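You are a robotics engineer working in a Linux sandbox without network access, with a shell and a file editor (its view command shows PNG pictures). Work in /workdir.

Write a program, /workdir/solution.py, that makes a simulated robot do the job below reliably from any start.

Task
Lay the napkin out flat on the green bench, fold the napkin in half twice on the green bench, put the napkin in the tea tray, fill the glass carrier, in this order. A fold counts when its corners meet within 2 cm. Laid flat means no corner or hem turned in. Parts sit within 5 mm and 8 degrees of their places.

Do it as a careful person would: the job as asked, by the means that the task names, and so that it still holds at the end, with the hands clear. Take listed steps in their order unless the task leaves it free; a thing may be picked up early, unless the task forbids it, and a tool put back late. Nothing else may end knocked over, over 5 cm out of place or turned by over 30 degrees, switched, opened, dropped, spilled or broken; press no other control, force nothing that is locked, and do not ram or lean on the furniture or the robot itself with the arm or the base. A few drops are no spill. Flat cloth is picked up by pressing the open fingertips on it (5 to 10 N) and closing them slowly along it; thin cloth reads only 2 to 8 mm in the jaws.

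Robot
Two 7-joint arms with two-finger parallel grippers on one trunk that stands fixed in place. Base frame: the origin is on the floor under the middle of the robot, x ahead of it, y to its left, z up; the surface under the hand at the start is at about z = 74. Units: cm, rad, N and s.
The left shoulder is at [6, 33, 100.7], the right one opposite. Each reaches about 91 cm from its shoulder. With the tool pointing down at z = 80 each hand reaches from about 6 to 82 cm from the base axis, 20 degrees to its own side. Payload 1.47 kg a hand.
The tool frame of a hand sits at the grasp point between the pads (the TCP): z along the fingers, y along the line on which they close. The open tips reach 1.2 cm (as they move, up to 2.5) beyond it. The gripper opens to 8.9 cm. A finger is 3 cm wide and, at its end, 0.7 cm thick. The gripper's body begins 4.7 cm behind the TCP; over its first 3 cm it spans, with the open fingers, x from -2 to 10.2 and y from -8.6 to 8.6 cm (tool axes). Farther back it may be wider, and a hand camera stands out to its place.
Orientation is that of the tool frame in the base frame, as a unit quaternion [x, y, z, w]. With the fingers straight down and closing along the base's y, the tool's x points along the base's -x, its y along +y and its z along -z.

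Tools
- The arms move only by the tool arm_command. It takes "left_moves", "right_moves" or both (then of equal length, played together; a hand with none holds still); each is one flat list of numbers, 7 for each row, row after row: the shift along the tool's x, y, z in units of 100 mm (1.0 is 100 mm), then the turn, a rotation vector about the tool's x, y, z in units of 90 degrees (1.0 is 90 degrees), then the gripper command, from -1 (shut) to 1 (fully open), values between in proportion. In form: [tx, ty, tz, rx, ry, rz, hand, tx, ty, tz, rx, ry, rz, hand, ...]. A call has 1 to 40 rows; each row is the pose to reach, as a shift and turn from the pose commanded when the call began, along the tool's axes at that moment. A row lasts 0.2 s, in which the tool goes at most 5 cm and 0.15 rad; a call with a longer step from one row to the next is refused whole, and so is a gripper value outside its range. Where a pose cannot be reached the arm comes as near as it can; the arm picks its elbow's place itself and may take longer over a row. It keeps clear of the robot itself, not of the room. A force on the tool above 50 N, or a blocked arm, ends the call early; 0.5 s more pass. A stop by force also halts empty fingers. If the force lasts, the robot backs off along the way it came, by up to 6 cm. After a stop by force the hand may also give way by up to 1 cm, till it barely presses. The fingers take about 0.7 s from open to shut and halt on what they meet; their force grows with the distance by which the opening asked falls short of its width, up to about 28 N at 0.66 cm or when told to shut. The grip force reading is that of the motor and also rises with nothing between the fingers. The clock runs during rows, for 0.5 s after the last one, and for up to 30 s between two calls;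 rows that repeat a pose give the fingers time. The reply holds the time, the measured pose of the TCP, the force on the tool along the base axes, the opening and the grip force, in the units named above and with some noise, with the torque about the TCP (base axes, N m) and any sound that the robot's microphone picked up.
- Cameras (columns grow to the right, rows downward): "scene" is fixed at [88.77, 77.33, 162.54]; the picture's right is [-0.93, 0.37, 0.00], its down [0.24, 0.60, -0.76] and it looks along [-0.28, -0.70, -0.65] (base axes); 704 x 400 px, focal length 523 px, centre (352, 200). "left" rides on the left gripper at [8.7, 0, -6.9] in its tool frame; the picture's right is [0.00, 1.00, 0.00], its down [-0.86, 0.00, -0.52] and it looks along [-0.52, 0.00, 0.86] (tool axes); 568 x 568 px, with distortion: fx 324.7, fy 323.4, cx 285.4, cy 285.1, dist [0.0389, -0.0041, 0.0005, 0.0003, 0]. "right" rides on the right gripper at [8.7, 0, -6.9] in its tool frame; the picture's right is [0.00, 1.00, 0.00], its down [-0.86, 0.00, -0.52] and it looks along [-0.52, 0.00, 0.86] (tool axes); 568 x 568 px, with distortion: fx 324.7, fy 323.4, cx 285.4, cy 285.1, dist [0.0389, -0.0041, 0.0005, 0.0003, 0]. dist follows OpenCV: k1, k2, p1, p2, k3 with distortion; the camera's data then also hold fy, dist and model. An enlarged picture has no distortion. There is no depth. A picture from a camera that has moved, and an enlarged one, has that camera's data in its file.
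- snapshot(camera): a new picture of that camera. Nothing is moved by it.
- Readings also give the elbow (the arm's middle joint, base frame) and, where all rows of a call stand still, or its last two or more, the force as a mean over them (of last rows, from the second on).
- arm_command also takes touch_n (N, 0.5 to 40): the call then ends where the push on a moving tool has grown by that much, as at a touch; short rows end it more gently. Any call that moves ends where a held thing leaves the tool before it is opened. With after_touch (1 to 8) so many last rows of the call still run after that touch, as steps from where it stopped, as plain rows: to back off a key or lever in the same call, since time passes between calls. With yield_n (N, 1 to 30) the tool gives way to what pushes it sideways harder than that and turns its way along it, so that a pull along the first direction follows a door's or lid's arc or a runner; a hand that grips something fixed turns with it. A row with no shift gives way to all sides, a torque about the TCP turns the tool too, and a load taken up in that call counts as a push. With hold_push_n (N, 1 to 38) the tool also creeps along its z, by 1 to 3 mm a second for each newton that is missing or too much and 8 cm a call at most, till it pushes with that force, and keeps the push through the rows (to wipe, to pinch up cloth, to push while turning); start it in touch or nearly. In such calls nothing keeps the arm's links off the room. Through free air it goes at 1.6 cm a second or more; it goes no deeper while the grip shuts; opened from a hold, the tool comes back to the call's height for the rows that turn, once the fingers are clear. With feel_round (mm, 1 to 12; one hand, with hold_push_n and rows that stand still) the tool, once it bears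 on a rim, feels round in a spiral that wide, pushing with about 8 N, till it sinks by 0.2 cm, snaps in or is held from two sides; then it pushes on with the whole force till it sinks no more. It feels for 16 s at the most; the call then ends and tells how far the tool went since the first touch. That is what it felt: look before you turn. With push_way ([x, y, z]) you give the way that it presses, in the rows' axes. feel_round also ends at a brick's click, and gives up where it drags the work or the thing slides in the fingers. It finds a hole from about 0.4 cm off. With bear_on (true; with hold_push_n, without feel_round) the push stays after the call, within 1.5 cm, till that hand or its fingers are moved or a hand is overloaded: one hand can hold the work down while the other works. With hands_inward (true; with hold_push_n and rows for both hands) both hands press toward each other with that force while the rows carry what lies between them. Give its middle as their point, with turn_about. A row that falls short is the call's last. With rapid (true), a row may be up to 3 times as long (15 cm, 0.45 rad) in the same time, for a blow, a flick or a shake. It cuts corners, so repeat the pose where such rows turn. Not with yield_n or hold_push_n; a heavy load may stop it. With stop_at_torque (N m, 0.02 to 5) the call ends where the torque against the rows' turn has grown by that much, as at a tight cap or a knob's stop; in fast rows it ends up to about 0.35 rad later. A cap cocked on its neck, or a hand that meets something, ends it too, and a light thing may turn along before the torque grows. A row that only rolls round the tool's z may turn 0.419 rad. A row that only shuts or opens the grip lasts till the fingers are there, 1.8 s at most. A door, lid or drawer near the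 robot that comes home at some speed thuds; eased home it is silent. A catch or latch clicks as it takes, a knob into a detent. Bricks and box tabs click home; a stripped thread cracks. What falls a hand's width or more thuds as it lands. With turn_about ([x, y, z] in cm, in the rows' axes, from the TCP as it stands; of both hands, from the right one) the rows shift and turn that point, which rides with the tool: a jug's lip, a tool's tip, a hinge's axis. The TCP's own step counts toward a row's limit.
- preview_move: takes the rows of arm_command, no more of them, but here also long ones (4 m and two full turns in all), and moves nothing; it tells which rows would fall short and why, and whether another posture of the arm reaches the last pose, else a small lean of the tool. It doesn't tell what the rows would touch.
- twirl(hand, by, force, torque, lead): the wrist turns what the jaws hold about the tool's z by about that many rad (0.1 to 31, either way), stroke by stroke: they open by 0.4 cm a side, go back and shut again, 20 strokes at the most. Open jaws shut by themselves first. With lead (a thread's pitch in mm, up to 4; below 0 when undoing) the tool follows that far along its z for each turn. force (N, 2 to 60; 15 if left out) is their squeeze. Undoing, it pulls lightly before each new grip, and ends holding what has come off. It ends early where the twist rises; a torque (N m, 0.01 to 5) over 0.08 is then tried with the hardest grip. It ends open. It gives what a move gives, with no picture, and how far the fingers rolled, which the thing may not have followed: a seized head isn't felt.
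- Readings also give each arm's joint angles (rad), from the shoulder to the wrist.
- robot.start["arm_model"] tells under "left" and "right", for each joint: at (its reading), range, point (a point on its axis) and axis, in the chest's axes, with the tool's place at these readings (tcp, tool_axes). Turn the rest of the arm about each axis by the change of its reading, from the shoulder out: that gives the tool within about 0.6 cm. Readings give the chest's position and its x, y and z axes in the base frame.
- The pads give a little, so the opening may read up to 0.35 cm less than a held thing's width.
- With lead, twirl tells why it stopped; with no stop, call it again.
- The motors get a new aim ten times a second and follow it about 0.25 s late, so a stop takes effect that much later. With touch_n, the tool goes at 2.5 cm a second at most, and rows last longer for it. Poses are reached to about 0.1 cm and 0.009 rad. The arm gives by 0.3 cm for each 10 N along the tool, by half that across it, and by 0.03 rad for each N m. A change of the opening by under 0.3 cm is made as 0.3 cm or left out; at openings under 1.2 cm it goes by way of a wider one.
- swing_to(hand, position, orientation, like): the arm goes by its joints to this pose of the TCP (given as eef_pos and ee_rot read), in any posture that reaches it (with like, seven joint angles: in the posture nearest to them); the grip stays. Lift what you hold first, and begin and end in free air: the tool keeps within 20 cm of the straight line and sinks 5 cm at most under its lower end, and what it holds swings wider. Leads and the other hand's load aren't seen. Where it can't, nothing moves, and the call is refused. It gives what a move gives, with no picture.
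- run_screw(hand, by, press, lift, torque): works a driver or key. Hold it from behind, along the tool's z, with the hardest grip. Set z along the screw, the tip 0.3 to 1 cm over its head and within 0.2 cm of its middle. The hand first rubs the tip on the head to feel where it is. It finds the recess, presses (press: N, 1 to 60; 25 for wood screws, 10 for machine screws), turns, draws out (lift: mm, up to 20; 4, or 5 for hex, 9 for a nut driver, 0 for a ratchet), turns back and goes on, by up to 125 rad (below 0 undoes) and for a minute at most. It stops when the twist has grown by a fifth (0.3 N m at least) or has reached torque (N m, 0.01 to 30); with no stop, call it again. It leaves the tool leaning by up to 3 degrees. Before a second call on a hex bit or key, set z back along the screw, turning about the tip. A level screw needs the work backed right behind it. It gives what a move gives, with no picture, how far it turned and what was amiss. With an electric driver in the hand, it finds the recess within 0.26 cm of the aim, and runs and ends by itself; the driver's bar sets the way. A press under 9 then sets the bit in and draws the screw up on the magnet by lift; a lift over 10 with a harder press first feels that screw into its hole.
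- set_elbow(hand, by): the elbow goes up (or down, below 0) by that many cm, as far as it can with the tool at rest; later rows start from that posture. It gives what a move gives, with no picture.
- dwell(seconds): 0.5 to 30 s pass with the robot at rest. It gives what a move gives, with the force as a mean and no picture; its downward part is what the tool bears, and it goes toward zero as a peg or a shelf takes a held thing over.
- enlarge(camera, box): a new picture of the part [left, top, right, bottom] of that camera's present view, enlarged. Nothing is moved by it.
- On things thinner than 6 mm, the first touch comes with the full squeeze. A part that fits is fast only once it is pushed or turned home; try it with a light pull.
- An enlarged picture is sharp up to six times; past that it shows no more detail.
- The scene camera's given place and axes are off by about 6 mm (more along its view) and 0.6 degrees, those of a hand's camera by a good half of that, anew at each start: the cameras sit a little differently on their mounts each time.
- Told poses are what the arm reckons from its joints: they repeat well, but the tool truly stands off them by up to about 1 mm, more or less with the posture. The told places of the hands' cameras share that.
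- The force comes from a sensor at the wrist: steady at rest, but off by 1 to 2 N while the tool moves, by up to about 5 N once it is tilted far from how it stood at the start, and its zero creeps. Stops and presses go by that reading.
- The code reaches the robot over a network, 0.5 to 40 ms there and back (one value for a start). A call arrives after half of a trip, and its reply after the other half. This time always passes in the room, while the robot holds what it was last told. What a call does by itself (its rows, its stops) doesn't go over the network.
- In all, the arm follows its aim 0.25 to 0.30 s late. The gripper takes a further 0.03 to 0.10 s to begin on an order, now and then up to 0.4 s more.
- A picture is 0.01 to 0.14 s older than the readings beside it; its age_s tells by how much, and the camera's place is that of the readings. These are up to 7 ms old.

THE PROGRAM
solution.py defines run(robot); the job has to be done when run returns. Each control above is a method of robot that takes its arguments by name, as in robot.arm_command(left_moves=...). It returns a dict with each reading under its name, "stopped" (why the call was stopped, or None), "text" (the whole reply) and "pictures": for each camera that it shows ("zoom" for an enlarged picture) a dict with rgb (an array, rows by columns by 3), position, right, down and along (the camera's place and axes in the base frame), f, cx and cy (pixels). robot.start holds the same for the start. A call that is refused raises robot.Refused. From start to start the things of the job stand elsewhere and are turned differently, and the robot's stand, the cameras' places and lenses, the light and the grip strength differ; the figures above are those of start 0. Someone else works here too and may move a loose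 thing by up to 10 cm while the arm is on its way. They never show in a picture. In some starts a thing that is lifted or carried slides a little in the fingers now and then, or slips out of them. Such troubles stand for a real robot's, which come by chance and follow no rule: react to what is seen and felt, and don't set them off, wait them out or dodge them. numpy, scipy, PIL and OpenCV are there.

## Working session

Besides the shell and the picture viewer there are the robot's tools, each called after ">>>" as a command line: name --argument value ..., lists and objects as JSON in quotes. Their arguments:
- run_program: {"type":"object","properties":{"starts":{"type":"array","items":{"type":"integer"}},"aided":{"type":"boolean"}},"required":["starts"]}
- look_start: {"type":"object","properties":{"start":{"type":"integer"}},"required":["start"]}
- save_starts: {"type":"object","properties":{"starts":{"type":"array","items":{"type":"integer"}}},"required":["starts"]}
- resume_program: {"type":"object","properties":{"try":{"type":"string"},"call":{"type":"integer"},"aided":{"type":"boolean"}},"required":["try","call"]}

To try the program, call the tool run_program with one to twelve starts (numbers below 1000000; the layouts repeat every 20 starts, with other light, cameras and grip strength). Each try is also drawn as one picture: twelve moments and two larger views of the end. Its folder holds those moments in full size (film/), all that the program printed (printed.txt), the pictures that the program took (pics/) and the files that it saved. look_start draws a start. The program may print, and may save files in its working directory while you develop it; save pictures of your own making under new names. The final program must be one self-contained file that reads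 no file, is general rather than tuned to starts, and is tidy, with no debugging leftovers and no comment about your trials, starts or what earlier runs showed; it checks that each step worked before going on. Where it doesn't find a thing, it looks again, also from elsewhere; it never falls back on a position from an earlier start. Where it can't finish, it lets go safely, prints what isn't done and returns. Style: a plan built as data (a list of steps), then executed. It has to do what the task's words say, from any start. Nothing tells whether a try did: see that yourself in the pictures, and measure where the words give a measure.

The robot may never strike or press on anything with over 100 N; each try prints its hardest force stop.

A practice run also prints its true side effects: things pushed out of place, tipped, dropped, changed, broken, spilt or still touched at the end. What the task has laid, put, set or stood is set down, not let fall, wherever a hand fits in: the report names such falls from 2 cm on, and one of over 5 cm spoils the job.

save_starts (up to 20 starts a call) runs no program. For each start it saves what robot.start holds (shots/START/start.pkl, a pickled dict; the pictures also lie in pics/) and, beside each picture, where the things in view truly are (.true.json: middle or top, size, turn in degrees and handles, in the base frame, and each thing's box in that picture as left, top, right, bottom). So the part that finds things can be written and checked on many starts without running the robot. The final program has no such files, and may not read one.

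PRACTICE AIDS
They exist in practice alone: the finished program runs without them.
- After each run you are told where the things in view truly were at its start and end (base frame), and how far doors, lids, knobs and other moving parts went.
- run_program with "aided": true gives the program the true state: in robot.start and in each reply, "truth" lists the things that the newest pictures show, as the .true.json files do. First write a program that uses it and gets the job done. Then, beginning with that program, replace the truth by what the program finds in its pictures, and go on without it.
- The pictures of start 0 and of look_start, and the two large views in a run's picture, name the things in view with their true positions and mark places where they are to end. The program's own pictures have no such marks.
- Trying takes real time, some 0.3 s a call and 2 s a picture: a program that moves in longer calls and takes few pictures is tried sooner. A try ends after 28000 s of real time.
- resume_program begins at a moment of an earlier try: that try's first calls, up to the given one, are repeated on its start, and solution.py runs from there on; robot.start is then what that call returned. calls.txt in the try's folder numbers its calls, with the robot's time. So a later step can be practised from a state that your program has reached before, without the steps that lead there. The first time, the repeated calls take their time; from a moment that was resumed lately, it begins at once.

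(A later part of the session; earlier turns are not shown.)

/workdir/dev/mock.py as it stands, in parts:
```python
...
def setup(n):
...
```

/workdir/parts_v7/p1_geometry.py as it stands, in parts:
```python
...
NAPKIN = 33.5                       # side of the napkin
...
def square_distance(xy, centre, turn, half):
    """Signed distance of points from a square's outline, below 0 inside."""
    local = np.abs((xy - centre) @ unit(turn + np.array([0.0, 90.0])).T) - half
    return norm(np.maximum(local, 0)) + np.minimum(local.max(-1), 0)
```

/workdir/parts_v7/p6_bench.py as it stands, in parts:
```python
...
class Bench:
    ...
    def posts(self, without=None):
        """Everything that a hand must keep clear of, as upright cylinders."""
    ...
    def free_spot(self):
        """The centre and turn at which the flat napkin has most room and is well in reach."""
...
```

View /workdir/viz/a.jpg

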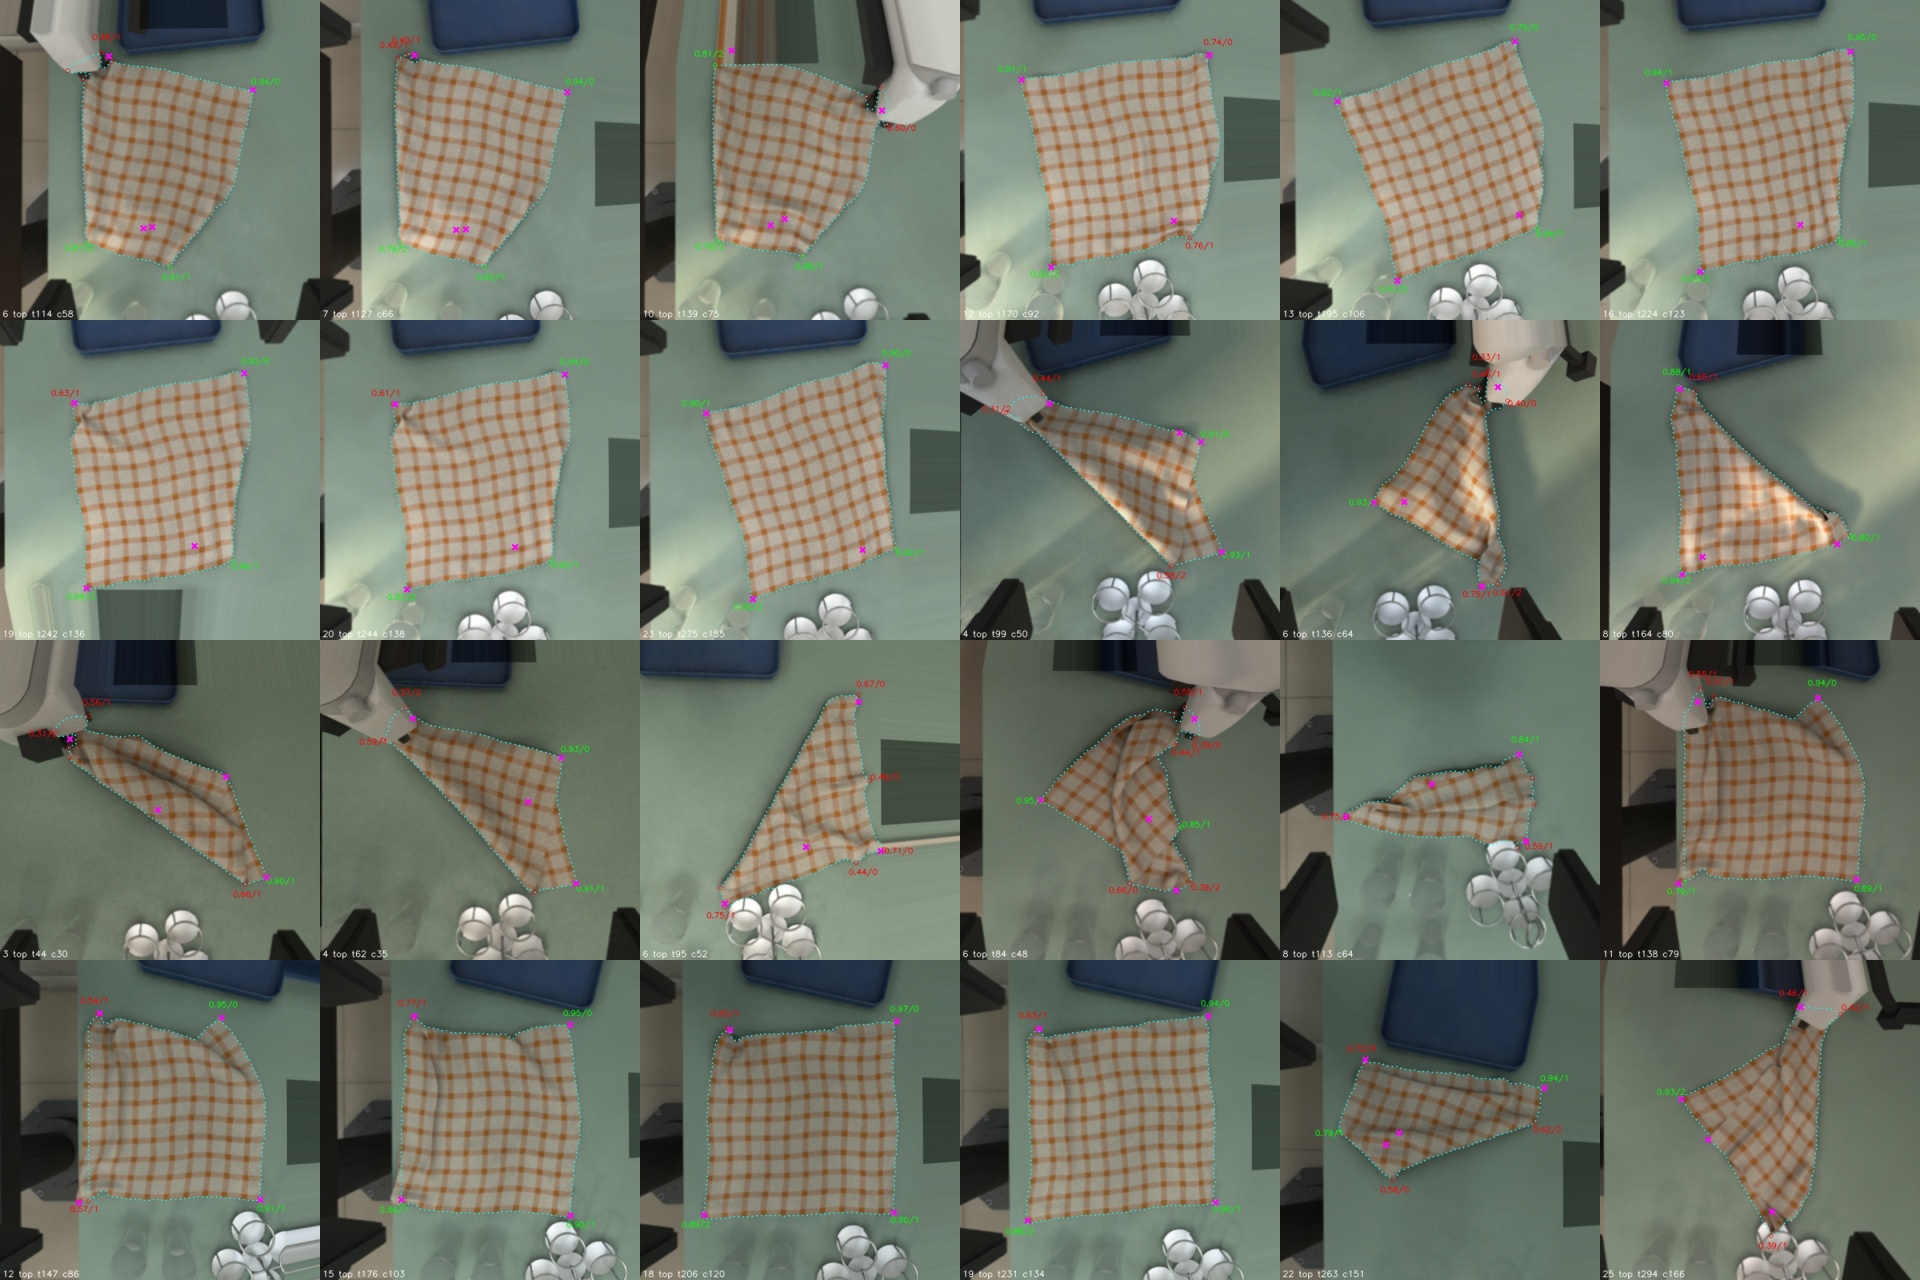

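```bash
cd /workdir; ls runs/028_start71/pics | head -12; python3 - <<'E'
import cv2,glob,numpy as np
fs=sorted(glob.glob('runs/028_start69/pics/*left.png'))[:4]; print(fs)
ims=[cv2.imread(f) for f in fs[1:4]]
s=cv2.imread('shots/0/pics/000_scene.png')[225:340,305:420]
cv2.imwrite('viz/a.jpg',np.hstack(ims+[cv2.resize(s,(568,568),interpolation=cv2.INTER_CUBIC)]))
E
grep -h -E 'MOVED|stock' runs/028_start{67,71,74,72}/log.txt | cut -c1-330 | head -14; cat dev/room.py | head -40; cat dev/mock.py
```

```text
000_left.json
000_left.png
000_right.json
000_right.png
000_scene.json
000_scene.png
002_left.json
002_left.png
004_left.json
004_left.png
010_left.json
010_left.png
['runs/028_start69/pics/000_left.png', 'runs/028_start69/pics/002_left.png', 'runs/028_start69/pics/004_left.png', 'runs/028_start69/pics/008_left.png']
2 MOVED glass carrier [50.7, -4.0, 80.7] 0 call 3
37 stock {left: [-0.44, 0.2, -0.39, 0.07, 0.14, 0.27], right: [0.02, -0.07, -0.16, -0.17, 0.07, 0.2]} rms 0.22 [42.22 -59.71 -15.43] [50.74 -4.01 -8.64] [[36.02, -7.26], [27.76, -7.42], [35.72, 3.1], [27.11, 3.43]] 19.29
349 MOVED chai glass [35.0, -6.0, 78.3] 14 call 185
355 MOVED chai glass [25.2, -5.3, 78.0] 0 call 186
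355 MOVED chai glass [33.6, -3.6, 76.4] 85 call 186
2 MOVED glass carrier [59.6, -1.2, 80.7] 0 call 3
45 stock {left: [-0.47, 0.01, 0.37, 0.07, -0.01, -0.22], right: [0.13, 0.06, 1.05, 0.19, 0.42, -0.52]} rms 0.03 [52.33 -49.22 17.36] [59.67 -1.1 -8.19] [[36.56, 4.49], [48.08, 4.18], [39.3, 13.48], [49.09, 12.13]] 29.74
134 MOVED glass carrier [56.4, -2.1, 80.7] 0 call 73
157 MOVED chai glass [47.7, 6.3, 78.0] 0 call 85
162 MOVED glass carrier [58.6, -11.2, 80.7] 0 call 87
243 MOVED glass carrier [63.6, -17.9, 80.7] 89 call 121
261 MOVED glass carrier [66.4, -19.2, 80.7] 0 call 133
280 MOVED glass carrier [67.5, -14.5, 80.7] 0 call 138
291 MOVED glass carrier [67.4, -15.5, 80.7] 0 call 144
import json,numpy as np
def U(a): return np.array([np.cos(np.radians(a)),np.sin(np.radians(a))])
def lay(i):
    T=[]
    for c in('scene','right','left'): T+=json.load(open(f'/workdir/shots/{i}/pics/000_{c}.true.json'))['things']
    d={'g':[]}
    for t in T:
        if t['name']=='tea tray': d['tray']=(t.get('centre',t.get('top'))[:2],t['yaw'])
        if t['name']=='glass carrier': d['car']=(t['centre'][:2],t['yaw'])
        if t['name']=='napkin': d['n']=t['centre'][:2]
        if t['name']=='chai glass' and t['centre'][:2] not in d['g']: d['g'].append(t['centre'][:2])
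    return d
def discs(d):
    D=[(*g,2.4) for g in d['g']]
    for k in range(4): D.append((*(d['car'][0]+5.1*U(d['car'][1]+45+90*k)),3.0))
    c,y=d['tray']
    for k in range(4):
        for t in np.linspace(-11,11,12): D.append((*(c+11*U(y+90*k)+t*U(y+90*k+90)),1.5))
    return np.array(D)
if __name__=='__main__':
  for i in range(20):
    d=lay(i); D=discs(d); n=d['n']; out=[]
    for dx in (-2,3,8,13,18):
        best=(-9,)
        for a in range(-20,21,2):
            for y in np.arange(-8,10,.25):
                q=D[:,:2]-[n[0]+dx,n[1]+y]; q=np.abs(np.c_[q@U(a),q@U(a+90)])-17
                s=(np.linalg.norm(np.maximum(q,0),axis=1)+np.minimum(q.max(1),0)-D[:,2]).min()
                if s>best[0]: best=(round(s,1),a,y)
        out.append('%4.1f a%3d y%4.1f'%best)
    print(i,n,' | '.join(out))
exec(open('/workdir/solution.py').read())
import pickle,sys,json,glob,copy
sys.path.insert(0,'/workdir/dev'); from vx import loadpic
os.chdir('/workdir/viz')
QUIET=[False]
_tr=trace
def trace(*a):
    if not QUIET[0]: print(*a)
def save(im,tag): pass
def trace_move(arms,goal):
    for h,p in goal.items():
        if not within_reach(h,p): print('      (out of model reach)',h,p.numbers)
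    g=gap_between({h:arms.pose(h) for h in HANDS})
    if g<2: print('      (gap)',g,[arms.pose(h).numbers for h in HANDS])
class Mock:
    class Refused(Exception): pass
    def __init__(s,n=4):
        s.start=pickle.load(open(f'/workdir/shots/{n}/start.pkl','rb')); s.r={k:v for k,v in s.start.items() if k!='pictures'}; s.r['text']=''; s.r['stopped']=None; s.pic=None; s.t=0; s.thick=0.2
    def set(s,h,place,axes):
        s.r=copy.deepcopy(s.r); s.r[h+'_eef_pos']=list(place); s.r[h+'_ee_rot']=list(Rotation.from_matrix(axes).as_quat())
        lean=axes[:2,2]/np.sinc(np.arccos(np.clip(-axes[2,2],-1,1))/np.pi)*180/np.pi
        yaw=-heading((Pose(0,0,0,0,*lean).axes.T@axes)[:2,0]); sg=1 if h=='left' else -1
        s.r[h+'_joint angles']=[0,0,0,2,0,1,sg*np.radians(wrap(yaw-bearing(h,np.array(place[:2]))-180))]
    def arm_command(s,**kw):
        for h in HANDS:
            if h+'_moves' in kw:
                rows=np.reshape(kw[h+'_moves'],(-1,7)); row=rows[3 if 'touch_n' in kw and len(rows)>3 else -1]; ax=Rotation.from_quat(s.r[h+'_ee_rot']).as_matrix()
                d=np.diff(np.vstack([np.zeros(7),rows]),axis=0); lim=3 if kw.get('rapid') else 1
                if norm(d[:,:3]).max()>0.5*lim or norm(d[:,3:6]).max()*np.pi/2>0.15*lim: print('      (too long a row)',norm(d[:,:3]).max(),norm(d[:,3:6]).max()*np.pi/2)
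                s.set(h,np.array(s.r[h+'_eef_pos'])+10*ax@row[:3],ax@Rotation.from_rotvec(row[3:6]*np.pi/2).as_matrix())
                s.r[h+'_gripper_width']=max((row[6]+1)/2*OPEN,s.thick); n=len(rows)
        s.t+=0.2*n+0.5; s.r['time_s']=s.t
        return s.r
    def swing_to(s,hand,position,orientation,like): s.set(hand,position,Rotation.from_quat(orientation).as_matrix()); return s.r
    def dwell(s,seconds): return s.r
    def snapshot(s,camera): return {'pictures':{camera:s.pic}}
def setup(n):
    r=Mock(n); arms=Arms(r); b=Bench(arms); T=json.load(open(glob.glob(f'/workdir/shots/{n}/pics/*scene.true.json')[0]))['things']
    for t in T:
        if t['name']=='tea tray' and 'centre' in t: b.tray=np.array([*t['centre'][:2],wrap(t['yaw'],90)])
        if t['name']=='glass carrier': b.carrier=np.array([*t['centre'][:2],wrap(t['yaw'],90)])
        if t['name']=='chai glass': b.glasses.append(np.array(t['centre'][:2]))
        if t['name']=='napkin': b.napkin=np.array(t['centre'][:2]); b.front=b.napkin[0]-21.7
    if b.tray is None: b.tray=np.array([b.napkin[0],b.napkin[1]-32,0])
    return r,arms,b
```

View /workdir/viz/a.jpg

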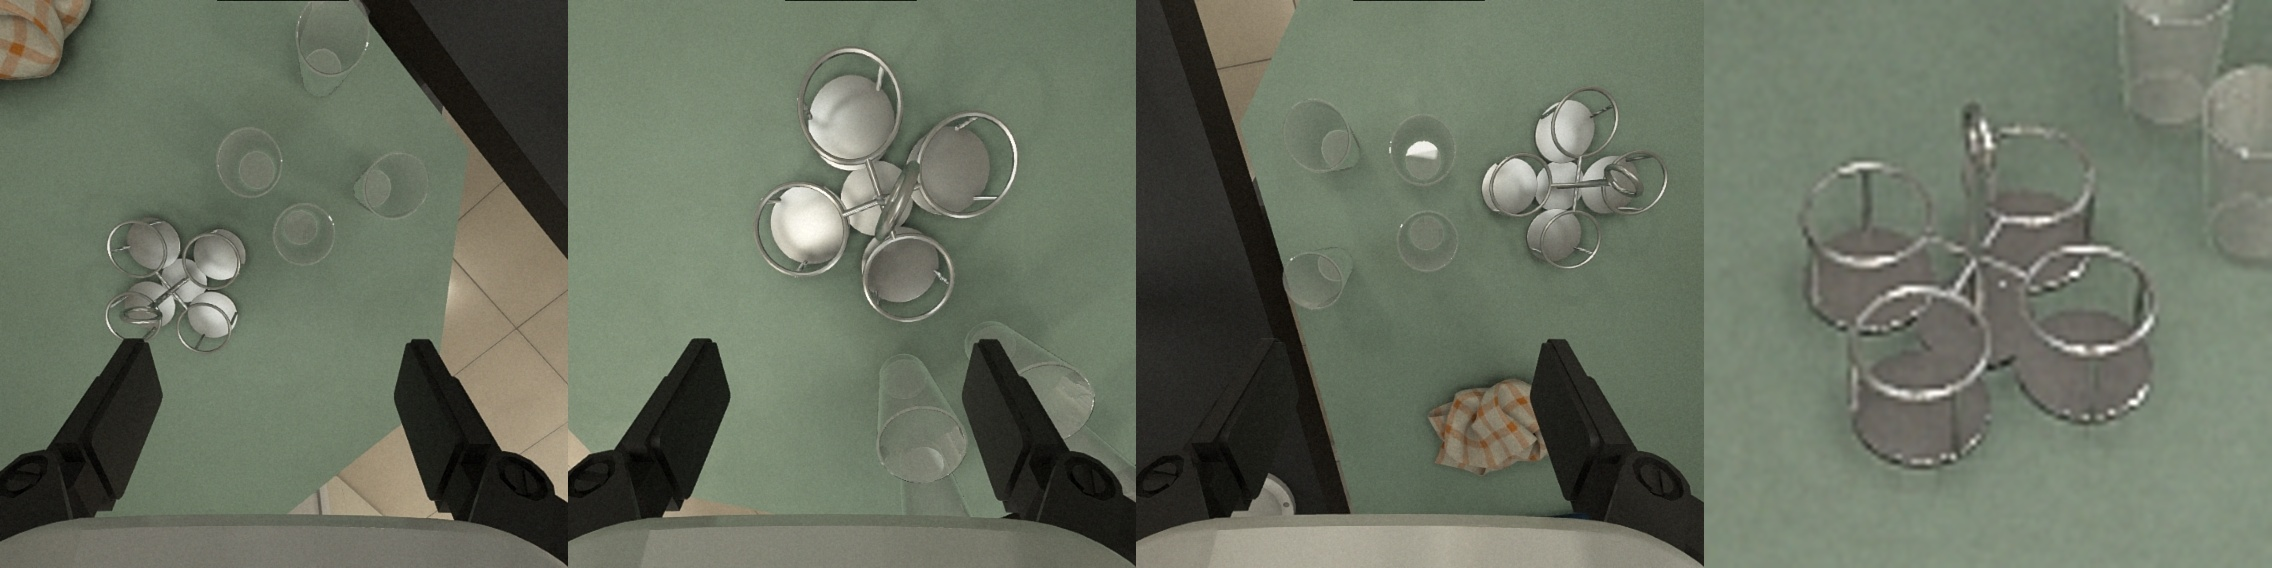

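```bash
cd /workdir; grep -h UNSHEAR runs/028*/log.txt; cat > dev/t10.py <<'E'
exec(open('/workdir/dev/mock.py').read())
for n in range(20):
    r,arms,b=setup(n)
    def room(posts,c,t): return (square_distance(posts[:,:2],c,t,NAPKIN/2)-posts[:,2]).min()
    c,t=b.free_spot(); P=b.posts(); ng=len(b.glasses)
    out='%2d c %s t %3d  glass %.1f carrier %.1f tray %.1f'%(n,c,t,room(P[:ng],c,t),room(P[ng:ng+5],c,t),room(P[ng+5:],c,t))
    keep=b.carrier.copy(); b.carrier=keep+(0,20,0); c,t=b.free_spot()
    print(out,'| no carrier: c',c,t,'glass %.1f carrier %.1f tray %.1f'%(room(P[:ng],c,t),room(P[ng:ng+5],c,t),room(P[ng+5:],c,t)),keep)
E
python3 dev/t10.py
```

```text
207 UNSHEAR 0.9 -1.55 1.37 0.60
393 UNSHEAR 0.9 0.95 -0.59 0.52
 0 c [ 50.05 -19.4 ] t   0  glass 1.3 carrier 6.0 tray 0.5 | no carrier: c [ 50.05 -19.4 ] 0.0 glass 1.3 carrier 6.0 tray 0.5 [59.7 10.3 -4. ]
 1 c [ 50.05 -14.  ] t   8  glass 2.6 carrier 3.0 tray 1.8 | no carrier: c [ 50.05 -14.  ] 8.0 glass 2.6 carrier 3.0 tray 1.8 [61.2 14.4  2. ]
 2 c [ 48.75 -13.35] t   6  glass 1.5 carrier 3.5 tray 0.7 | no carrier: c [ 48.75 -13.35] 6.0 glass 1.5 carrier 3.5 tray 0.7 [56.8 14.6  5. ]
 3 c [ 48.75 -20.45] t   0  glass 4.9 carrier 3.9 tray 3.0 | no carrier: c [ 48.75 -19.95] 0.0 glass 4.5 carrier 3.4 tray 3.5 [51.9  7.2  5. ]
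 4 c [ 48.75 -24.85] t   0  glass 2.9 carrier 4.8 tray 2.4 | no carrier: c [ 48.75 -24.85] 0.0 glass 2.9 carrier 4.8 tray 2.4 [ 56.2   4.8 -34. ]
 5 c [ 48.75 -14.75] t   0  glass 5.1 carrier 3.7 tray 3.0 | no carrier: c [ 48.75 -14.  ] 0.0 glass 4.4 carrier 3.0 tray 3.7 [54.3 12.6 -3. ]
 6 c [ 50.05 -29.55] t   0  glass 3.3 carrier 2.1 tray 1.2 | no carrier: c [ 50.05 -28.8 ] 2.0 glass 2.9 carrier 1.1 tray 2.1 [60.7 -3.4 10. ]
 7 c [ 48.75 -27.7 ] t   0  glass 1.0 carrier 5.9 tray 0.1 | no carrier: c [ 48.75 -27.7 ] 0.0 glass 1.0 carrier 5.9 tray 0.1 [49.5  2.2 -9. ]
 8 c [ 48.75 -19.45] t   0  glass 1.6 carrier 1.4 tray 0.6 | no carrier: c [ 48.75 -19.2 ] 2.0 glass 1.8 carrier 0.9 tray 0.9 [ 51.5   6.3 -18. ]
 9 c [ 48.75 -24.15] t   0  glass 4.9 carrier 1.8 tray 0.8 | no carrier: c [ 48.75 -22.4 ] 0.0 glass 3.1 carrier 0.0 tray 2.5 [51.4  2.5 36. ]
10 c [ 48.75 -14.65] t   0  glass 2.6 carrier 1.7 tray 0.8 | no carrier: c [ 48.75 -14.4 ] 8.0 glass 3.1 carrier 0.2 tray 2.2 [57.4 11.7 27. ]
11 c [ 50.05 -16.95] t   0  glass 1.5 carrier 1.1 tray 0.1 | no carrier: c [ 50.05 -17.2 ] 8.0 glass 1.8 carrier -0.8 tray 1.0 [61.   7.8 -4. ]
12 c [ 50.05 -14.9 ] t   0  glass 3.7 carrier 1.8 tray 0.9 | no carrier: c [ 50.05 -13.9 ] 2.0 glass 3.1 carrier 0.4 tray 2.3 [60.9 11.6 28. ]
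13 c [ 48.75 -14.35] t   0  glass 2.3 carrier 7.0 tray 1.4 | no carrier: c [ 48.75 -14.35] 0.0 glass 2.3 carrier 7.0 tray 1.4 [52.6 16.4 -6. ]
14 c [ 50.25 -27.05] t   0  glass 2.1 carrier 2.1 tray 1.1 | no carrier: c [ 48.75 -26.3 ] 10.0 glass 2.8 carrier -0.1 tray 2.1 [ 52.4  -0.7 -15. ]
15 c [ 51.75 -14.05] t  -2  glass 3.0 carrier 3.7 tray 2.2 | no carrier: c [ 51.75 -14.05] -2.0 glass 3.0 carrier 3.7 tray 2.2 [ 55.8  14.2 -29. ]
16 c [ 50.05 -13.35] t  -2  glass 2.0 carrier 1.8 tray 1.0 | no carrier: c [ 50.05 -12.6 ] 2.0 glass 2.1 carrier -0.1 tray 1.5 [61.9 11.5 -3. ]
17 c [ 48.75 -12.95] t   0  glass 1.1 carrier 1.3 tray 0.1 | no carrier: c [ 48.75 -12.95] 0.0 glass 1.1 carrier 1.3 tray 0.1 [53.5 11.9 -2. ]
18 c [ 50.05 -15.4 ] t   0  glass 2.2 carrier 3.5 tray 1.3 | no carrier: c [ 50.05 -15.4 ] 0.0 glass 2.2 carrier 3.5 tray 1.3 [ 62.5  12.2 -11. ]
19 c [ 48.75 -31.7 ] t   0  glass 3.7 carrier 4.3 tray 3.0 | no carrier: c [ 48.75 -31.7 ] 0.0 glass 3.7 carrier 4.3 tray 3.0 [54.7 -3.3 12. ]
```

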